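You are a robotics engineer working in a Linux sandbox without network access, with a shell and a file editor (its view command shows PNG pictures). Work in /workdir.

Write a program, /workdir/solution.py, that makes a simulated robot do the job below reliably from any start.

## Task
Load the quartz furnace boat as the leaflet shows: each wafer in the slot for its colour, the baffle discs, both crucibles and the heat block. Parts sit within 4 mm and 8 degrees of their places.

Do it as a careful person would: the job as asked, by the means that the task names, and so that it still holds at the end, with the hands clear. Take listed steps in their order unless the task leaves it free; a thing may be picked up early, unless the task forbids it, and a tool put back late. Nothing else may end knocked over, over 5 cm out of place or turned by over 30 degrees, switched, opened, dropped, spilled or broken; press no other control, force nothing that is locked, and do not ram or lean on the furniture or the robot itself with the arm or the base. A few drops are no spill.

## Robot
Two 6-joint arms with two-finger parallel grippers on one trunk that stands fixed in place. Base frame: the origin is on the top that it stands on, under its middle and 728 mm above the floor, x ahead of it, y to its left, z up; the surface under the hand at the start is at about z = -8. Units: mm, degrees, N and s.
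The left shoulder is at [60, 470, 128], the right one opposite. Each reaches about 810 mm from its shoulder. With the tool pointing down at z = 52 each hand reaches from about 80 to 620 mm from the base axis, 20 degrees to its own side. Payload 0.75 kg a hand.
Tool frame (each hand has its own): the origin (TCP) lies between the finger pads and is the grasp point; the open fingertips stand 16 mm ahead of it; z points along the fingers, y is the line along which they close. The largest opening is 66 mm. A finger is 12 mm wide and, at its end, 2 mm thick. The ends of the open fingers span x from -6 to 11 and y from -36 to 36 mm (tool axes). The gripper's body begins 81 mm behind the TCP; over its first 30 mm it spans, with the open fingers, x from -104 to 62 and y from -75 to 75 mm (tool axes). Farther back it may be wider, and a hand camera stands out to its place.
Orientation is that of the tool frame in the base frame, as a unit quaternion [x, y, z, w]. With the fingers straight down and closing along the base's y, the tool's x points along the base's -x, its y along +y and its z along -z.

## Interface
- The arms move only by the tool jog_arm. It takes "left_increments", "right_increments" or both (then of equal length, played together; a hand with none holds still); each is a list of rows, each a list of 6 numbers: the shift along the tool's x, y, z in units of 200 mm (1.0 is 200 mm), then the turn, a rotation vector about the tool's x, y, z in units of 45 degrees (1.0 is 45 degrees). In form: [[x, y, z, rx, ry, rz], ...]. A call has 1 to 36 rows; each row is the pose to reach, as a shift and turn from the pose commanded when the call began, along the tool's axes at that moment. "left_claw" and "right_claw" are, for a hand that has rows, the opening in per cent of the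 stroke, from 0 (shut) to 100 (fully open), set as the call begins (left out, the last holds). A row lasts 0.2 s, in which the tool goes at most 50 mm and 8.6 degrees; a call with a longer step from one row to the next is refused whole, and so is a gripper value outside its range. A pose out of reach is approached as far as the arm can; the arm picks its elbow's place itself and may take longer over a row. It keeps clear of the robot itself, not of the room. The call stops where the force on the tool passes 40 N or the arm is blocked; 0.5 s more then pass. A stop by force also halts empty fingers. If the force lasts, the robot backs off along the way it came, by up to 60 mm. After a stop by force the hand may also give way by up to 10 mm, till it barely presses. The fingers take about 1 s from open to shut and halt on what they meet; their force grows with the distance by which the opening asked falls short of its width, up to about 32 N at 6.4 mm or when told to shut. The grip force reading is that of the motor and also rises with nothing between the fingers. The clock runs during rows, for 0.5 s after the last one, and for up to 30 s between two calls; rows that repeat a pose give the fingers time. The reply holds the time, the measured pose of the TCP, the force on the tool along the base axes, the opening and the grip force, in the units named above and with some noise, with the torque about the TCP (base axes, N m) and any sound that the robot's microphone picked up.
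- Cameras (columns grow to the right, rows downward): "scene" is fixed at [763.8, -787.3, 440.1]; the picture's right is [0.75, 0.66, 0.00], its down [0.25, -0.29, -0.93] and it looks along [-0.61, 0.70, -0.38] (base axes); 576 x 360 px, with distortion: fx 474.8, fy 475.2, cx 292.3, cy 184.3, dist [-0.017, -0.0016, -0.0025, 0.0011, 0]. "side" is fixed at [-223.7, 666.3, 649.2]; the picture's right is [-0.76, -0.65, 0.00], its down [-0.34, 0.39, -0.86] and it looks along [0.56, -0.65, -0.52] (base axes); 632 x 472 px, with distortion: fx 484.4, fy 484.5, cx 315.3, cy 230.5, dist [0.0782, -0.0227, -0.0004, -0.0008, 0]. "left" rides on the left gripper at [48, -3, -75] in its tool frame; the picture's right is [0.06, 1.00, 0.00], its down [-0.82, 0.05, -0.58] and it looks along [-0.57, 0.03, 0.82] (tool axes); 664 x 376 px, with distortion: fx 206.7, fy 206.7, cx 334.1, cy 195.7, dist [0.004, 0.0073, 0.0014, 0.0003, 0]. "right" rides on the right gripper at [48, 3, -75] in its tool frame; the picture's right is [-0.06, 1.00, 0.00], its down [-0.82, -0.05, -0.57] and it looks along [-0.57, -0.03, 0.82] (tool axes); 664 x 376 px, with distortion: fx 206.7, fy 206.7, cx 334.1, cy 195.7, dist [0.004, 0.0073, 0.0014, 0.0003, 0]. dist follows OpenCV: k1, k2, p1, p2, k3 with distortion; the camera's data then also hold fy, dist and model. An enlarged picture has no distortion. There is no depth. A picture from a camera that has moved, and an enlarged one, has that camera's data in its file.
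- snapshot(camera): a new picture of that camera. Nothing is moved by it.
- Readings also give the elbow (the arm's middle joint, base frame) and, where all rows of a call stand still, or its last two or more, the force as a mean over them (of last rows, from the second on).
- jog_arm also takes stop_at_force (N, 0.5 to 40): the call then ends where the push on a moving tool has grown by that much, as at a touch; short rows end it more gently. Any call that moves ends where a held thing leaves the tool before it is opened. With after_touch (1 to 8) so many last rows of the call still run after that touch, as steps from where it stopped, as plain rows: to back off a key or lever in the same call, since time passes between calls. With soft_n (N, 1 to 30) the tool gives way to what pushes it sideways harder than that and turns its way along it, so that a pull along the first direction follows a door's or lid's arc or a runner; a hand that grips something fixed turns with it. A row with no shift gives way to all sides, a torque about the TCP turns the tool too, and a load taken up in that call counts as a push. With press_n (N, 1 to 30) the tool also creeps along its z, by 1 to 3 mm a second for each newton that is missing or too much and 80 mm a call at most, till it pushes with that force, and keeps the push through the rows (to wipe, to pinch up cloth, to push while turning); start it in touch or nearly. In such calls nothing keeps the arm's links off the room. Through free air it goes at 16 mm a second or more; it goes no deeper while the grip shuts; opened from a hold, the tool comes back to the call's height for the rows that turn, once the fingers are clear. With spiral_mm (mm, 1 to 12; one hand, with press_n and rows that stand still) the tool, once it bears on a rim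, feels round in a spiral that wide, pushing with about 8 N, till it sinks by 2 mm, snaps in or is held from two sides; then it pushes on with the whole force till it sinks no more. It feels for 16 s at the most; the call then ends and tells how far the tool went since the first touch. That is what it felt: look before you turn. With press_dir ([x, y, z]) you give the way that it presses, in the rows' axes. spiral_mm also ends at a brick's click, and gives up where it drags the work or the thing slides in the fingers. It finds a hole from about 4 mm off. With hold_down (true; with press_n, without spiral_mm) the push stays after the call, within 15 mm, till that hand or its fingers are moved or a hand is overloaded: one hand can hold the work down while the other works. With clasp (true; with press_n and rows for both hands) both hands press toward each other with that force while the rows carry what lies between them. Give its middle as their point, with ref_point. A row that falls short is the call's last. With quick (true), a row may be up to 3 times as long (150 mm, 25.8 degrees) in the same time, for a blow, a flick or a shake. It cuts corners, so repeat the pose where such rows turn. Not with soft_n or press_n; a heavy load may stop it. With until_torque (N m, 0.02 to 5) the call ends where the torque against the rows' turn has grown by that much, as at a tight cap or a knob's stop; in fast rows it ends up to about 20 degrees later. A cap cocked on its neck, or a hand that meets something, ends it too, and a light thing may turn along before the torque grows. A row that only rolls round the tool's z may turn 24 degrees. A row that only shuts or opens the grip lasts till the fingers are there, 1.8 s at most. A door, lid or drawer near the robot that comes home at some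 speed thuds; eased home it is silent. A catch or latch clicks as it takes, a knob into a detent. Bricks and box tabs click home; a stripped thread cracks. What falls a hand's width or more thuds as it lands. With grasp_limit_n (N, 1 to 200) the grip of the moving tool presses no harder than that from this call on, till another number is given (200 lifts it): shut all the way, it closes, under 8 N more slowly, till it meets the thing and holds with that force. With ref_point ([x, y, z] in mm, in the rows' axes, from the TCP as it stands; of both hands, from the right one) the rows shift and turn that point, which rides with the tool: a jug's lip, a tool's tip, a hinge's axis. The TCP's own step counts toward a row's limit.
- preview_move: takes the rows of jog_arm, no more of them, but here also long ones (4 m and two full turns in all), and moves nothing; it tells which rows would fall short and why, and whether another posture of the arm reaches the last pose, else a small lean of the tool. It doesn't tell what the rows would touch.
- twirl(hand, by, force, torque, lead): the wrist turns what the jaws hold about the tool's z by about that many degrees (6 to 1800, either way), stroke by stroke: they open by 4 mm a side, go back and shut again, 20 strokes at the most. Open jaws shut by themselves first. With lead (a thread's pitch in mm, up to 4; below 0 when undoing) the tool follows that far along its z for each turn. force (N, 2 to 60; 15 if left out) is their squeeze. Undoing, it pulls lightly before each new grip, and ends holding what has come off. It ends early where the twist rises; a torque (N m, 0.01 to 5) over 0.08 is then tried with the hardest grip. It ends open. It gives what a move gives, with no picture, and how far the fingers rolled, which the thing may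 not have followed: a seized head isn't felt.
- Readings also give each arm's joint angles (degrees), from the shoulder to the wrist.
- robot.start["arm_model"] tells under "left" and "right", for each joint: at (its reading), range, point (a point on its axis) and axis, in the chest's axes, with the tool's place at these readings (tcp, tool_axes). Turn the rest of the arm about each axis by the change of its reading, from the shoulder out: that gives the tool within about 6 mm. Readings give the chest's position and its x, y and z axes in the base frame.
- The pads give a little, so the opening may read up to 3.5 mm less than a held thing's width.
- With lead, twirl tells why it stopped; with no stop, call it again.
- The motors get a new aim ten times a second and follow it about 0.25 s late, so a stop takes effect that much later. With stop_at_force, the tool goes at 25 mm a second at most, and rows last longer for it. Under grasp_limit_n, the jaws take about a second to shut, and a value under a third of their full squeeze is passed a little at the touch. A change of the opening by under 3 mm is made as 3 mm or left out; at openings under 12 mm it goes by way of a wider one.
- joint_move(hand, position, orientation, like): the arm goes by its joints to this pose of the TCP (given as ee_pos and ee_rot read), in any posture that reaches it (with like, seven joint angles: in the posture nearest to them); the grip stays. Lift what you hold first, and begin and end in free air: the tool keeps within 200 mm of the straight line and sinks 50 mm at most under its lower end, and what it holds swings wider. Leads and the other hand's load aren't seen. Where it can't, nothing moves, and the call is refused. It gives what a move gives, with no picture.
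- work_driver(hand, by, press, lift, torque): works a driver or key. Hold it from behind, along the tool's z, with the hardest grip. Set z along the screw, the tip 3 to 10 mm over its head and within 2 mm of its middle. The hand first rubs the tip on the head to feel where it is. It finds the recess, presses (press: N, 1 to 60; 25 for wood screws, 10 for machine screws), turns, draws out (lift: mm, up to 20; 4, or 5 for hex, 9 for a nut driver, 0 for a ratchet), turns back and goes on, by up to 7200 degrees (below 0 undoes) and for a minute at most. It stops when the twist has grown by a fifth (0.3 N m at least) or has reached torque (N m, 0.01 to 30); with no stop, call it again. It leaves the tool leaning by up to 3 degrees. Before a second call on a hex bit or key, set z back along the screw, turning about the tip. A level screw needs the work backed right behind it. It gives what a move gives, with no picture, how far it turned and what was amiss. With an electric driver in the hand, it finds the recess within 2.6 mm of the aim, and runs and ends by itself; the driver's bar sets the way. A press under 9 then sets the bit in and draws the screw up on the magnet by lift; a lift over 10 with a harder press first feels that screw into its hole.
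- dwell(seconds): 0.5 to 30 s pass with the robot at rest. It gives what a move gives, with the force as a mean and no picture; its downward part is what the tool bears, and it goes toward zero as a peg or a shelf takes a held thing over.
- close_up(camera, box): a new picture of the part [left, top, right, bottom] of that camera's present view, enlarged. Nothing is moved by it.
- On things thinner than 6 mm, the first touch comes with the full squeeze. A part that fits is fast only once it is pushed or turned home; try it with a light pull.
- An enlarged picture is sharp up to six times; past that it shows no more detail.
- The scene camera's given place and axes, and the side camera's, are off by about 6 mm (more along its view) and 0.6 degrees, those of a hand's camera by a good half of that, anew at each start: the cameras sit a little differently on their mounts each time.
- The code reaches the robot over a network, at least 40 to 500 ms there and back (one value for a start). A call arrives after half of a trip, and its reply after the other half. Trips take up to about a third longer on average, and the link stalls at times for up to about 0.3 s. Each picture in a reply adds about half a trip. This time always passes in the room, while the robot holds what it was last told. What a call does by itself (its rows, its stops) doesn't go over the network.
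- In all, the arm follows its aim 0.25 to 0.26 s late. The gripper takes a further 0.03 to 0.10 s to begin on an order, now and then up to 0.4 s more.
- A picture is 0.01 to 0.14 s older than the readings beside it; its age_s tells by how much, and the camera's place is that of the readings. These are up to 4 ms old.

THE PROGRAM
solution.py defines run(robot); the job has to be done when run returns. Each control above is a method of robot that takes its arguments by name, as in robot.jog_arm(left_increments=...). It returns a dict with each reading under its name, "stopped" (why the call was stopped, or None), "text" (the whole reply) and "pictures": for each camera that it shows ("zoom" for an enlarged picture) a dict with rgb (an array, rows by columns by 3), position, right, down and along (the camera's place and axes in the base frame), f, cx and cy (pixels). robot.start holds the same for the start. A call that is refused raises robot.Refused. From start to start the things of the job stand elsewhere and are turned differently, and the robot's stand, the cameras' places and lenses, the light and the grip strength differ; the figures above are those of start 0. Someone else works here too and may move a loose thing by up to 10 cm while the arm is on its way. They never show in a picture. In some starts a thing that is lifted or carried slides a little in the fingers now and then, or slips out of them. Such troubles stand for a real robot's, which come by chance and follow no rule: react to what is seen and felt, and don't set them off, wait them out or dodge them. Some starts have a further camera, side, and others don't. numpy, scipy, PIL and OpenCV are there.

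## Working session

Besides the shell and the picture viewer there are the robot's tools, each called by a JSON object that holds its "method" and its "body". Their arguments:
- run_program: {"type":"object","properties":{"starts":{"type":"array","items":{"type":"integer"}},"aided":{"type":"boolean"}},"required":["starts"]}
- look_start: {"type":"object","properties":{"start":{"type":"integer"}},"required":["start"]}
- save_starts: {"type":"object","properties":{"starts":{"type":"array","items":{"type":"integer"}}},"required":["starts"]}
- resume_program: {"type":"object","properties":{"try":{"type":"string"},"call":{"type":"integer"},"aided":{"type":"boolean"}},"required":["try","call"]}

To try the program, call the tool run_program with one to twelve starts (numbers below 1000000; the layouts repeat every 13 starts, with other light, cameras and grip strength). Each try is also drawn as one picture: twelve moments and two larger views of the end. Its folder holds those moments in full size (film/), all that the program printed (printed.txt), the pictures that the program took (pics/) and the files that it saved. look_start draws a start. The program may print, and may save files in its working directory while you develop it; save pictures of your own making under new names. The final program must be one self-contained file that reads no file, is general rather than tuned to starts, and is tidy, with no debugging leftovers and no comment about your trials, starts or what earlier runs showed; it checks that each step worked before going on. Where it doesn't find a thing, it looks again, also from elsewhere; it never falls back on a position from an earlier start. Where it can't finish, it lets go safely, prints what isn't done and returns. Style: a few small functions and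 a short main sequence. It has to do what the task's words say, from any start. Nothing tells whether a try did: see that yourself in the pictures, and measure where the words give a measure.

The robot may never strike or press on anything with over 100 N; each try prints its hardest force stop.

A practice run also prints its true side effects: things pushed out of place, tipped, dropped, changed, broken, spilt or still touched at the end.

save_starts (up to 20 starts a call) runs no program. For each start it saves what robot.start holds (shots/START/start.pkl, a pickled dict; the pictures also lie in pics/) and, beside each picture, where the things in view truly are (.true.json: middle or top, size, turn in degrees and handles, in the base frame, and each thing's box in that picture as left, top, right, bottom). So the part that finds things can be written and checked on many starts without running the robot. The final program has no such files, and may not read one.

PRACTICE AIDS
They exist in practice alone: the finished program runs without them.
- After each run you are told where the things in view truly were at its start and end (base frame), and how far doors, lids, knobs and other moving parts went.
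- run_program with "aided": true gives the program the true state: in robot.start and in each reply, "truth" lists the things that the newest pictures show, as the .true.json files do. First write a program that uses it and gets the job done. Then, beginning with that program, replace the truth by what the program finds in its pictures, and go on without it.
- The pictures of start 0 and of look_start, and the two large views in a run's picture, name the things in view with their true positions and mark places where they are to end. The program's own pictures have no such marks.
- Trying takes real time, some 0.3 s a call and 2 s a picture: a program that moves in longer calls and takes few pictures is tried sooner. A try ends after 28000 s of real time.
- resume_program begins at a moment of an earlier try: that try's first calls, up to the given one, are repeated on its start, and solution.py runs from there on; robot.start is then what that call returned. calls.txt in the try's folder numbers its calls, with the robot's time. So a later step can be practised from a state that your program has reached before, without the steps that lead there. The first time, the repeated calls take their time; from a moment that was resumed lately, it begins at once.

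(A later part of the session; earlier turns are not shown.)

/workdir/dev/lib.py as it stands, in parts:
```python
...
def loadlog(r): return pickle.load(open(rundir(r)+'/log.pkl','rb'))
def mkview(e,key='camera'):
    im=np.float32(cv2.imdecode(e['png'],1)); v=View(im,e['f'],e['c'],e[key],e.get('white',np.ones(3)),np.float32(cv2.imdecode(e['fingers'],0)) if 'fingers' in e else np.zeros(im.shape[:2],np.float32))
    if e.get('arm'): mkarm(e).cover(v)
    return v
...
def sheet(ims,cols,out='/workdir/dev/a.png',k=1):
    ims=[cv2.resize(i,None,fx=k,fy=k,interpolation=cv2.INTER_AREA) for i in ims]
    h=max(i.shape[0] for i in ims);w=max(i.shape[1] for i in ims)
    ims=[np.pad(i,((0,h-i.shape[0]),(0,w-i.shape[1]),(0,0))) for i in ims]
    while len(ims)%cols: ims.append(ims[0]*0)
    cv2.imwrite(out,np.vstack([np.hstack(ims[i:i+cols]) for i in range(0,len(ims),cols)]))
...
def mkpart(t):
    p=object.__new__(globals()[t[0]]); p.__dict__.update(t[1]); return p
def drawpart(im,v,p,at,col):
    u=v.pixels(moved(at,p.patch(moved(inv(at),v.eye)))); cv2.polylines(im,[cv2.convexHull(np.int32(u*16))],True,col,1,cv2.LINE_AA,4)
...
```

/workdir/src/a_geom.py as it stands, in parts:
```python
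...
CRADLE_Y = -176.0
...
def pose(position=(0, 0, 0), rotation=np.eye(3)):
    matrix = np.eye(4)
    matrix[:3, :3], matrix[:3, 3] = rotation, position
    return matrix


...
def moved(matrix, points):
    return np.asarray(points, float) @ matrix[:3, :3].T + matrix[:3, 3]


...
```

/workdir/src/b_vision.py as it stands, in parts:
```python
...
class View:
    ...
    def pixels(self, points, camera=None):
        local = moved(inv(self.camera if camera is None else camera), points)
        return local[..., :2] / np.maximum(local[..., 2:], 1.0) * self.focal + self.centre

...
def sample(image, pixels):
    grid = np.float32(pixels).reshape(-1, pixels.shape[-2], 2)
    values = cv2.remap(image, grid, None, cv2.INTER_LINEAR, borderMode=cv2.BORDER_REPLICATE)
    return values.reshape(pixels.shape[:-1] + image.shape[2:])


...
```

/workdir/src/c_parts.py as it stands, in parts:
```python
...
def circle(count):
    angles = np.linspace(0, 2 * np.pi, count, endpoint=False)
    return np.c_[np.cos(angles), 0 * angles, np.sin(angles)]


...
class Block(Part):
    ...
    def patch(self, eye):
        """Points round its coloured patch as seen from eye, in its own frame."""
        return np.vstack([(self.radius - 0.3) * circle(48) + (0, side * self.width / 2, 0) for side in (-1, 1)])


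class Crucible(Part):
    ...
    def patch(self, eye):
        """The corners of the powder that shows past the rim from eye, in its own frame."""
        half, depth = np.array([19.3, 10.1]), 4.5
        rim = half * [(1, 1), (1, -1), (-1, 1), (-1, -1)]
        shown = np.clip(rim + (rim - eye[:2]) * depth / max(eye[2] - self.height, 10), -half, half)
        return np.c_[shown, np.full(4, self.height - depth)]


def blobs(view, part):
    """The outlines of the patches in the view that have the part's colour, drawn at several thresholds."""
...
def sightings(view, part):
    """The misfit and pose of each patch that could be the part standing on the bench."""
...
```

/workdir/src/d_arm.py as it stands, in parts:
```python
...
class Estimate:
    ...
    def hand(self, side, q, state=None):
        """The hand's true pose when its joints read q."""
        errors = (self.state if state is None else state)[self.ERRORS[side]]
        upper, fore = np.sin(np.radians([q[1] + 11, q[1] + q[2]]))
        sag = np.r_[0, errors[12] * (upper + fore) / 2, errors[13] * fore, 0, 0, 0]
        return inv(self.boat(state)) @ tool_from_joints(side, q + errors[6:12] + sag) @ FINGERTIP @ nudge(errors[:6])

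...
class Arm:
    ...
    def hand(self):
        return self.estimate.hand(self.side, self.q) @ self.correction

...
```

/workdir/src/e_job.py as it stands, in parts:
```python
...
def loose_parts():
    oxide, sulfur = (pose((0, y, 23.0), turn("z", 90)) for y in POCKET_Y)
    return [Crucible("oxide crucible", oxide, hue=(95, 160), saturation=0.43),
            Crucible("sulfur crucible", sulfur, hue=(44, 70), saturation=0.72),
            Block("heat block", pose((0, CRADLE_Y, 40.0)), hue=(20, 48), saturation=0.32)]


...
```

View /workdir/dev/a.png

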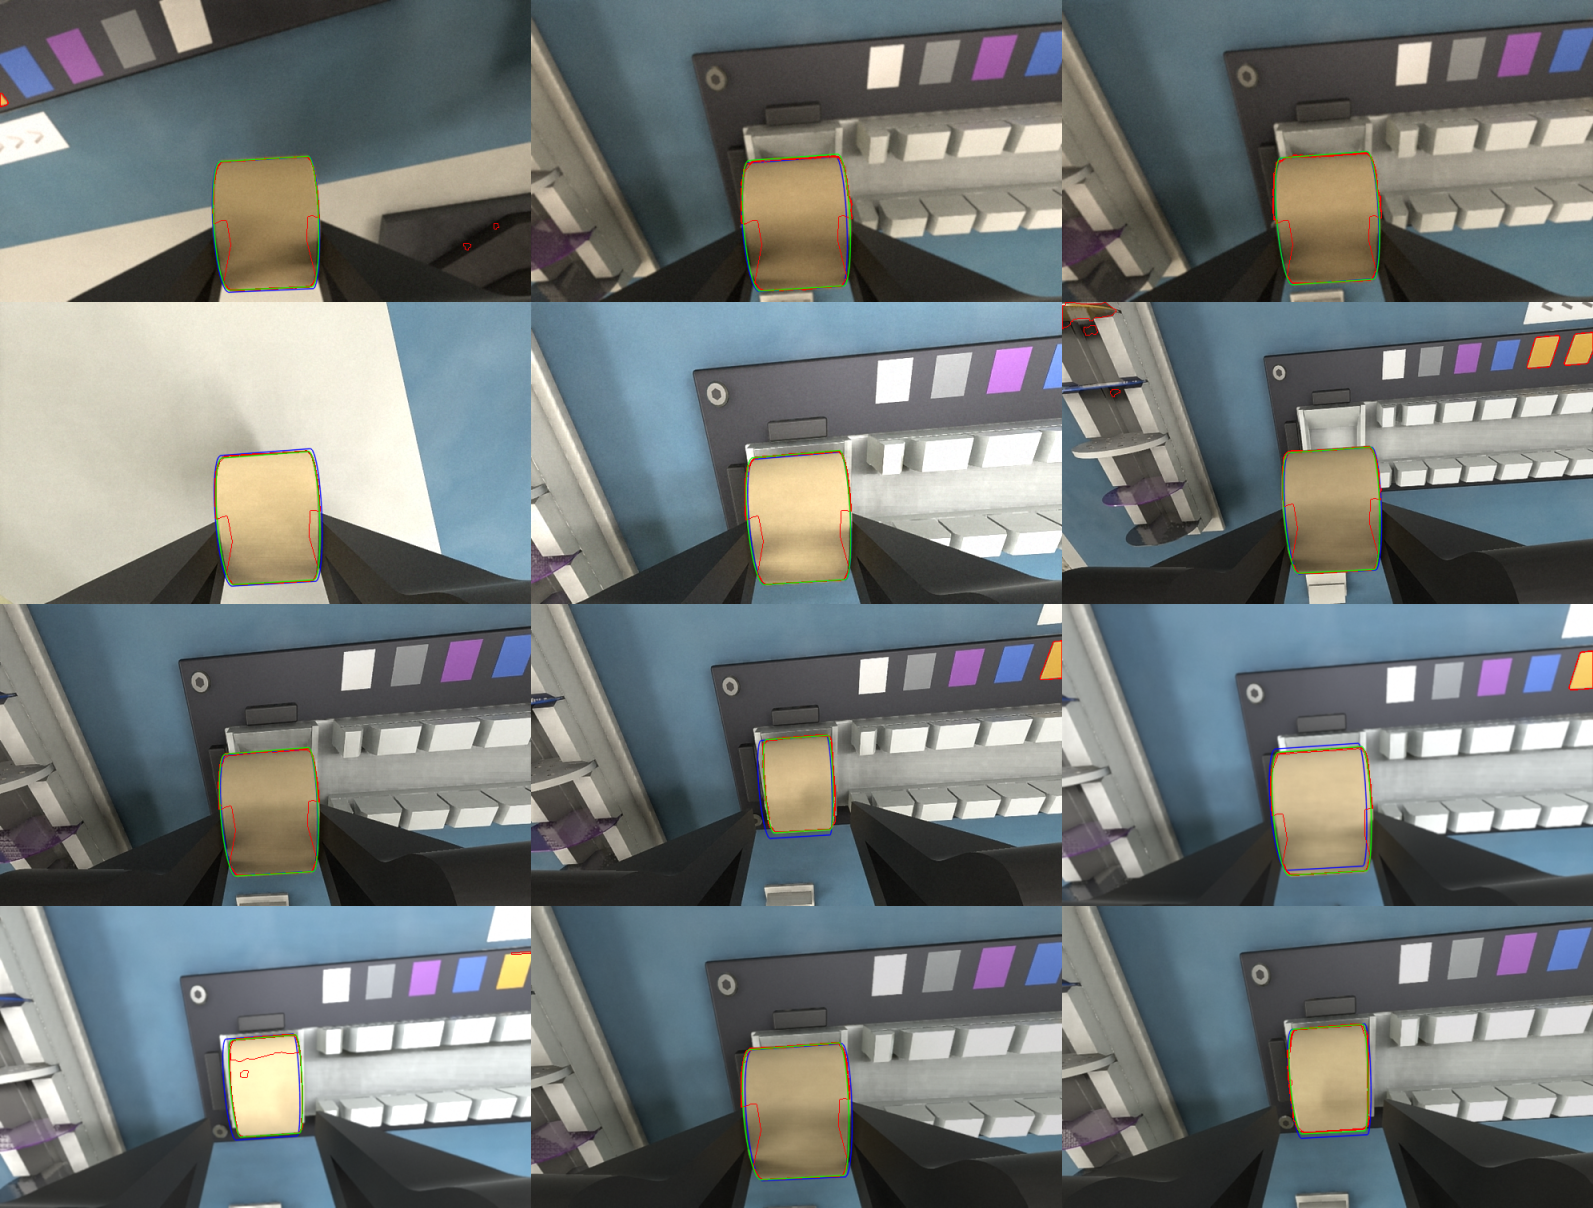

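```bash
cd /workdir && python3 - <<'E'
s=open('src/c_parts.py').read()
s=s.replace("np.array([19.3, 10.1]), 4.5","np.array([18.3, 9.55]), 2.8")
s=s.replace("(self.radius - 0.3) * circle(48) + (0, side * self.width / 2, 0)","(self.radius - 0.7) * circle(48) + (0, side * (self.width / 2 - 0.3), 0)")
open('src/c_parts.py','w').write(s)
s=open('src/e_job.py').read()
s=s.replace("pose((0, CRADLE_Y, 40.0))","pose((0, CRADLE_Y, 36.3))")
open('src/e_job.py','w').write(s)
E
sed -i 's/^CRADLE_Y = .*/CRADLE_Y = -175.5/' src/a_geom.py
cat > dev/h7.py <<'E'
exec(open('/workdir/dev/lib.py').read())
L=loadlog(sys.argv[1]); ims=[]
for i in map(int,sys.argv[2:]):
    e=L[i]; v=mkview(e); im=np.uint8(v.rgb[:,:,::-1]).copy()
    for p in loose_parts():
        if isinstance(p,Block):
            for o in blobs(v,p): cv2.polylines(im,[np.int32(o)],True,(0,0,255),1)
        for m,at in sightings(v,p): print(i,p.name,'%.2f'%m,at[:3,3]); drawpart(im,v,p,at,(0,255,0))
    ims.append(im)
print(v.white)
sheet(ims,2,k=1.15)
E
python3 dev/h7.py 013_start24 3 4 5 6 7 8
```

```text
3 oxide crucible 1.10 [-152.54 -142.41    8.95]
3 oxide crucible 2.10 [-152.58 -142.51    6.63]
3 oxide crucible 2.90 [-152.72 -143.01    4.88]
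5 sulfur crucible 0.64 [115.9  -72.02  10.74]
5 sulfur crucible 1.25 [116.76 -71.43   8.51]
6 sulfur crucible 0.77 [115.06 -72.09  11.21]
6 sulfur crucible 0.86 [115.42 -72.05   9.9 ]
6 sulfur crucible 1.72 [116.08 -72.77   7.75]
8 oxide crucible 0.54 [-152.46 -143.4    10.65]
8 oxide crucible 1.36 [-152.5  -144.45    8.61]
8 oxide crucible 2.34 [-152.54 -145.18    6.86]
[184.19 187.11 176.43]
```

View /workdir/dev/a.png

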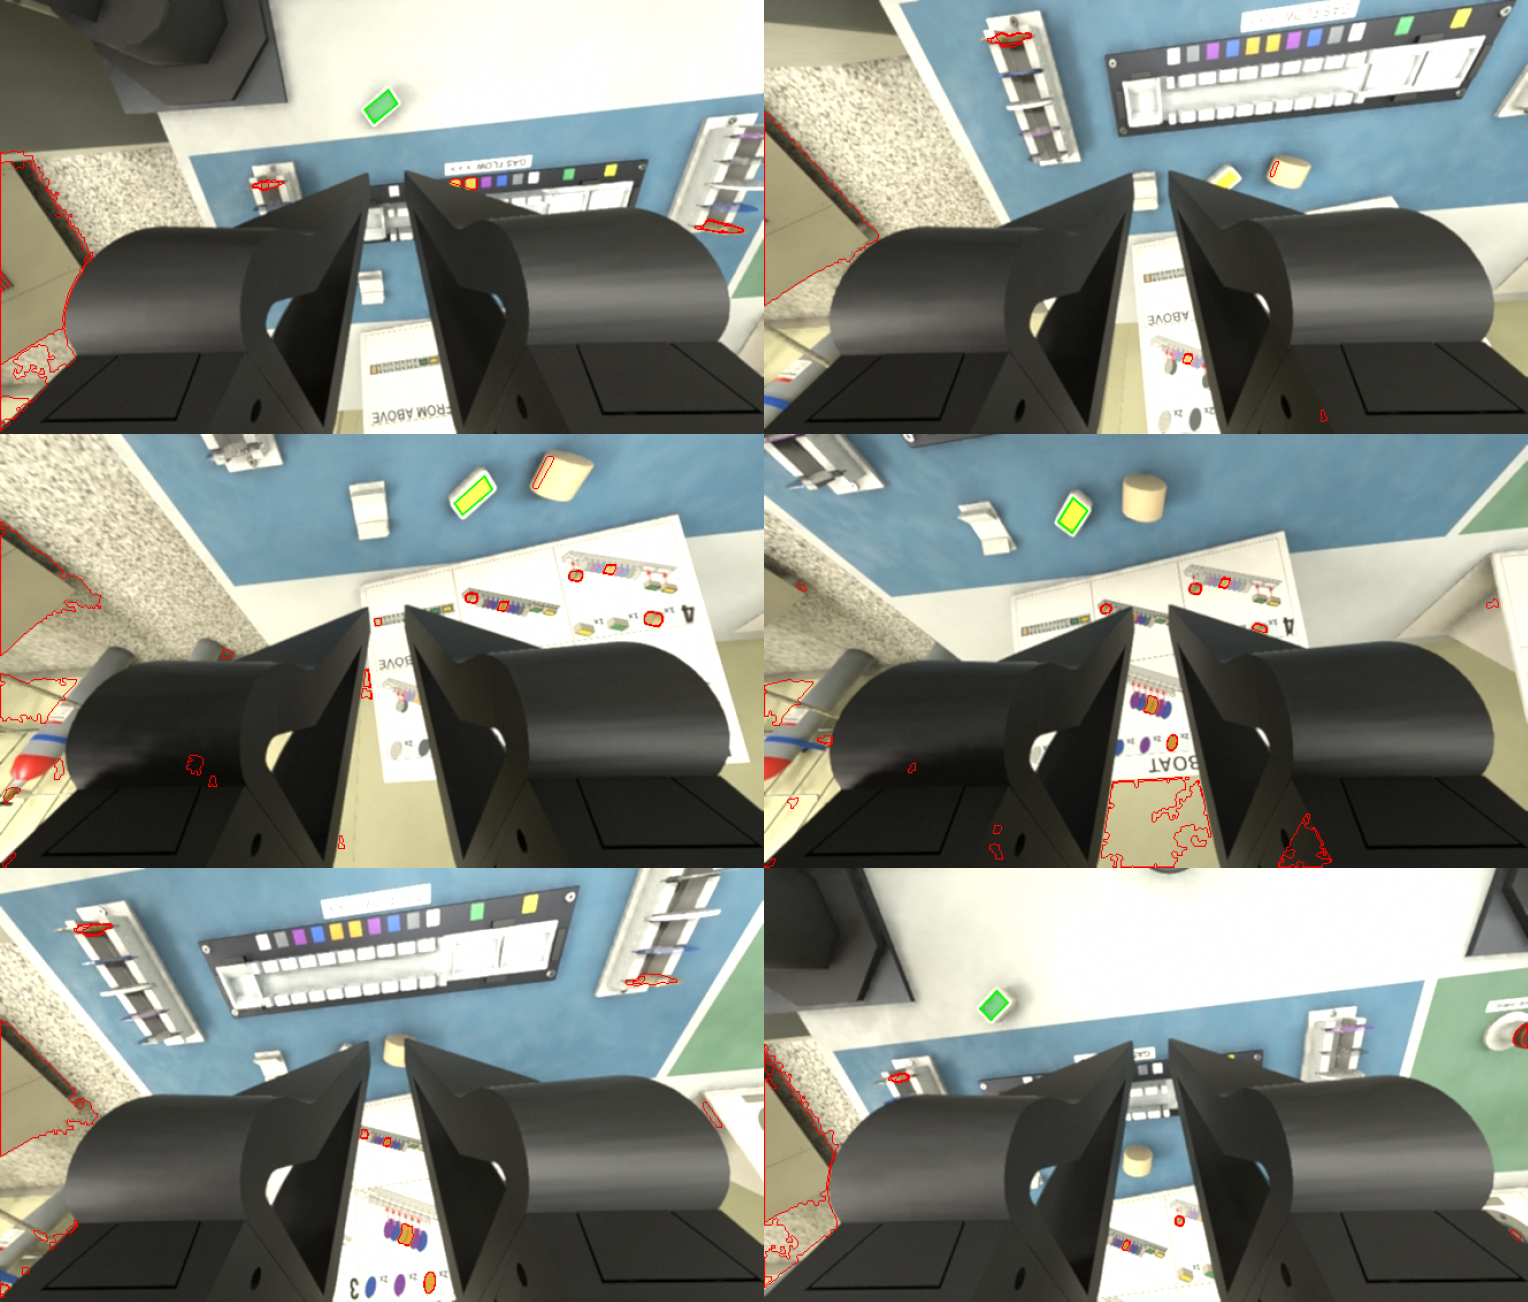

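```bash
cd /workdir && cat > dev/h8.py <<'E'
exec(open('/workdir/dev/lib.py').read())
L=loadlog('013_start24'); v=mkview(L[6])
sm=np.float32(cv2.GaussianBlur(v.rgb,(0,0),.8)); hsv=cv2.cvtColor(np.float32(sm/v.white),cv2.COLOR_RGB2HSV)
for y in range(34,80,4): print(y,sm[y,330],hsv[y,330])
print(sm[70,268],hsv[70,268])
E
python3 dev/h8.py; ls shots | wc -l; ls shots | tr '\n' ' '; ls runs | tr '\n' ' '
```

```text
34 [ 90.28 101.36 101.96] [204.76   0.15   0.58]
38 [130.31 122.56  96.93] [40.08  0.22  0.71]
42 [147.56 137.99 107.43] [40.13  0.24  0.8 ]
46 [164.59 152.14 115.13] [39.96  0.27  0.89]
50 [250.44 237.24 177.07] [44.54  0.26  1.36]
54 [254.98 247.35 183.1 ] [49.2   0.25  1.38]
58 [254.92 247.67 183.32] [49.5   0.25  1.38]
62 [254.95 246.21 182.63] [48.26  0.25  1.38]
66 [254.43 242.34 179.07] [45.89  0.27  1.38]
70 [254.93 240.27 178.22] [43.96  0.27  1.38]
74 [251.11 237.03 182.51] [42.39  0.24  1.36]
78 [114.46 140.73 149.84] [205.59   0.27   0.85]
[254.99 254.98  84.89] [58.56  0.65  1.38]
22
0 1 10 11 12 13 130004 1304 14 15 17 2 24 26 3 30 4 5 6 7 8 9 002_start1 003_start4 004_start4 006_start0 007_start0 008_start0 008_start11 008_start2 008_start7 009_start0 009_start11 010_start0 010_start11 011_start0 011_start1 011_start10 011_start12 011_start2 011_start3 011_start4 011_start5 011_start7 011_start8 012_start0 012_start2 012_start4 012_start9 013_start0 013_start1 013_start15 013_start19 013_start24 013_start25 
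```

```bash
cd /workdir && cat > dev/h9.py <<'E'
exec(open('/workdir/dev/lib.py').read())
ims=[]
for r in sys.argv[1:]:
    seen={}
    for i,e in enumerate(loadlog(r)):
        if e['kind']=='hold' and e['part'][0] in('Disc','Baffle'):
            n=e['part'][1]['name']; seen[n]=seen.get(n,0)+1
            if seen[n]!=3: continue
            v=mkview(e); p=mkpart(e['part'])
            im=np.uint8(v.rgb[:,:,::-1])[130:376,270:400]
            im=cv2.resize(im,None,fx=1.25,fy=1.25,interpolation=cv2.INTER_CUBIC); cv2.putText(im,f"{i} {moved(inv(p.at),v.eye)[1]:.1f}",(3,20),0,.55,(0,255,255),1); ims.append(im)
sheet(ims,10)
E
python3 dev/h9.py 012_start0 012_start4 012_start2 012_start9
```

```text
(no output)
```

View /workdir/dev/a.png

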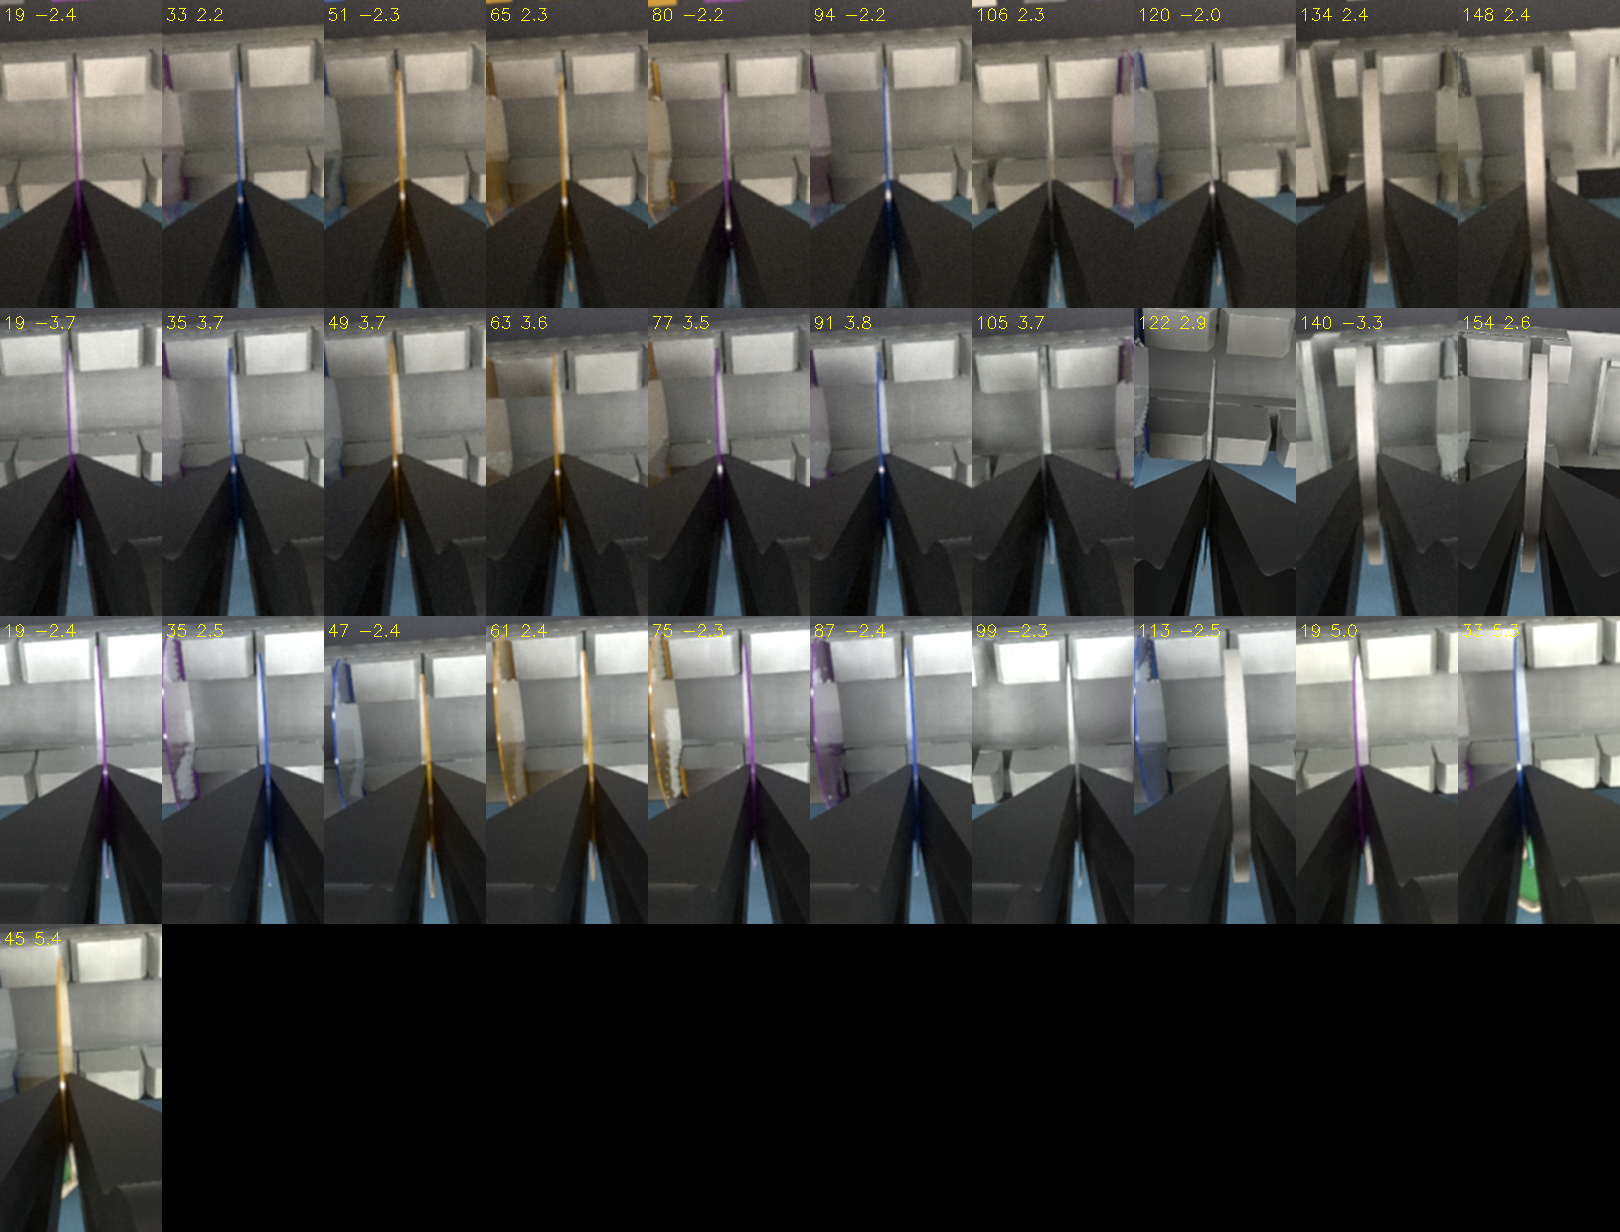

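```bash
cd /workdir
cat > dev/h10.py <<'E'
exec(open('/workdir/dev/lib.py').read())
def ridge(v,hand,width):
    # colour across the plane between the fingers, ahead of the fingertips
    x,y=np.mgrid[8:22:.5,-4.5:4.6:.25]
    c=sample(v.rgb,v.pixels(moved(hand,np.dstack([x,y,0*x]))))/v.white
    mid=c[:,10:-10]; 
    d=np.minimum(norm(mid-c[:,:-20],axis=2),norm(mid-c[:,20:],axis=2))/norm(c,axis=2).mean()
    return np.median(d,0).max()
for r in sys.argv[1:]:
    L=loadlog(r); out={}
    for i,e in enumerate(L):
        if e['kind']=='match' and e['arm'] and e['arm']['held'] and ('wafer' in e['arm']['held']):
            v=mkview(e); hand=v.camera@inv(e['arm']['mount'])
            out.setdefault(e['arm']['held'],[]).append((ridge(v,hand,1),max(ridge(v,hand@pose((0,d,0)),1) for d in (-22,-11,11,22))))
    for k,a in out.items(): a=np.array(a); print(r[-6:],k[:5],a[:,0],'neg',a[0,1].round(2))
E
python3 dev/h10.py 012_start0 012_start4 012_start2 012_start9
```

```text
start0 coate [0.33 0.42 0.39 0.65] neg 0.32
start0 coate [0.28 0.61 0.6  0.61 0.62 0.86] neg 0.28
start0 coate [0.31 0.65 0.65 0.8 ] neg 0.37
start0 coate [0.36 0.67 0.64 0.81] neg 0.41
start0 coate [0.4  0.59 0.64 0.75] neg 0.55
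start0 coate [0.31 0.58 0.79] neg 0.34
start0 dummy [0.21 0.62 0.61 0.69] neg 0.47
start0 dummy [0.28 0.54 0.56 0.76] neg 0.45
start4 coate [0.24 0.41 0.4  0.53] neg 0.27
start4 coate [0.39 0.54 0.55 0.68] neg 0.26
start4 coate [0.44 0.59 0.59 0.7 ] neg 0.3
start4 coate [0.28 0.62 0.58 0.66] neg 0.47
start4 coate [0.45 0.58 0.55 0.69] neg 0.34
start4 coate [0.38 0.56 0.55 0.69] neg 0.45
start4 dummy [0.37 0.55 0.58 0.61] neg 0.16
start4 dummy [0.32 0.81 0.68 0.69 0.78 0.82] neg 0.02
start2 coate [0.24 0.39 0.38 0.32 0.49] neg 0.29
start2 coate [0.21 0.56 0.44] neg 0.38
start2 coate [0.37 0.47 0.54 0.44] neg 0.34
start2 coate [0.35 0.51 0.52 0.44] neg 0.24
start2 coate [0.2 0.5 0.3] neg 0.35
start2 coate [0.23 0.5  0.43] neg 0.32
start2 dummy [0.24 0.64 0.65 0.37] neg 0.29
start2 dummy [0.43 0.59 0.43] neg 0.31
start9 coate [0.19 0.39 0.39 0.48] neg 0.24
start9 coate [0.38 0.53 0.68] neg 0.19
start9 coate [0.4  0.59 0.6  0.69] neg 0.26
```

```bash
cd /workdir && sed -i 's/np.median(d,0).max()/np.percentile(cv2.dilate(d,np.ones((1,3))),15,axis=0).max()/; s/8:22:.5/7:20:.5/' dev/h10.py && python3 dev/h10.py 012_start0 012_start4 012_start2 012_start9
```

```text
start0 coate [0.18 0.31 0.33 0.62] neg 0.03
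start0 coate [0.18 0.44 0.4  0.45 0.43 0.64] neg 0.14
start0 coate [0.28 0.42 0.4  0.78] neg 0.08
start0 coate [0.22 0.62 0.6  0.76] neg 0.36
start0 coate [0.18 0.28 0.31 0.52] neg 0.44
start0 coate [0.2  0.44 0.75] neg 0.07
start0 dummy [0.11 0.17 0.28 0.34] neg 0.19
start0 dummy [0.1  0.43 0.51 0.72] neg 0.05
start4 coate [0.22 0.28 0.38 0.49] neg 0.08
start4 coate [0.27 0.51 0.49 0.59] neg 0.19
start4 coate [0.22 0.57 0.56 0.56] neg 0.25
start4 coate [0.25 0.6  0.55 0.56] neg 0.49
start4 coate [0.22 0.56 0.53 0.48] neg 0.31
start4 coate [0.28 0.53 0.53 0.43] neg 0.38
start4 dummy [0.2  0.55 0.55 0.6 ] neg 0.09
start4 dummy [0.25 0.58 0.51 0.5  0.71 0.42] neg 0.01
start2 coate [0.25 0.36 0.33 0.29 0.46] neg 0.06
start2 coate [0.22 0.27 0.44] neg 0.18
start2 coate [0.25 0.45 0.5  0.45] neg 0.15
start2 coate [0.32 0.4  0.47 0.41] neg 0.19
start2 coate [0.21 0.27 0.28] neg 0.26
start2 coate [0.22 0.28 0.31] neg 0.2
start2 dummy [0.2  0.53 0.58 0.3 ] neg 0.23
start2 dummy [0.14 0.57 0.42] neg 0.17
start9 coate [0.16 0.34 0.37 0.47] neg 0.14
start9 coate [0.29 0.44 0.68] neg 0.14
start9 coate [0.3  0.47 0.47 0.56] neg 0.19
```

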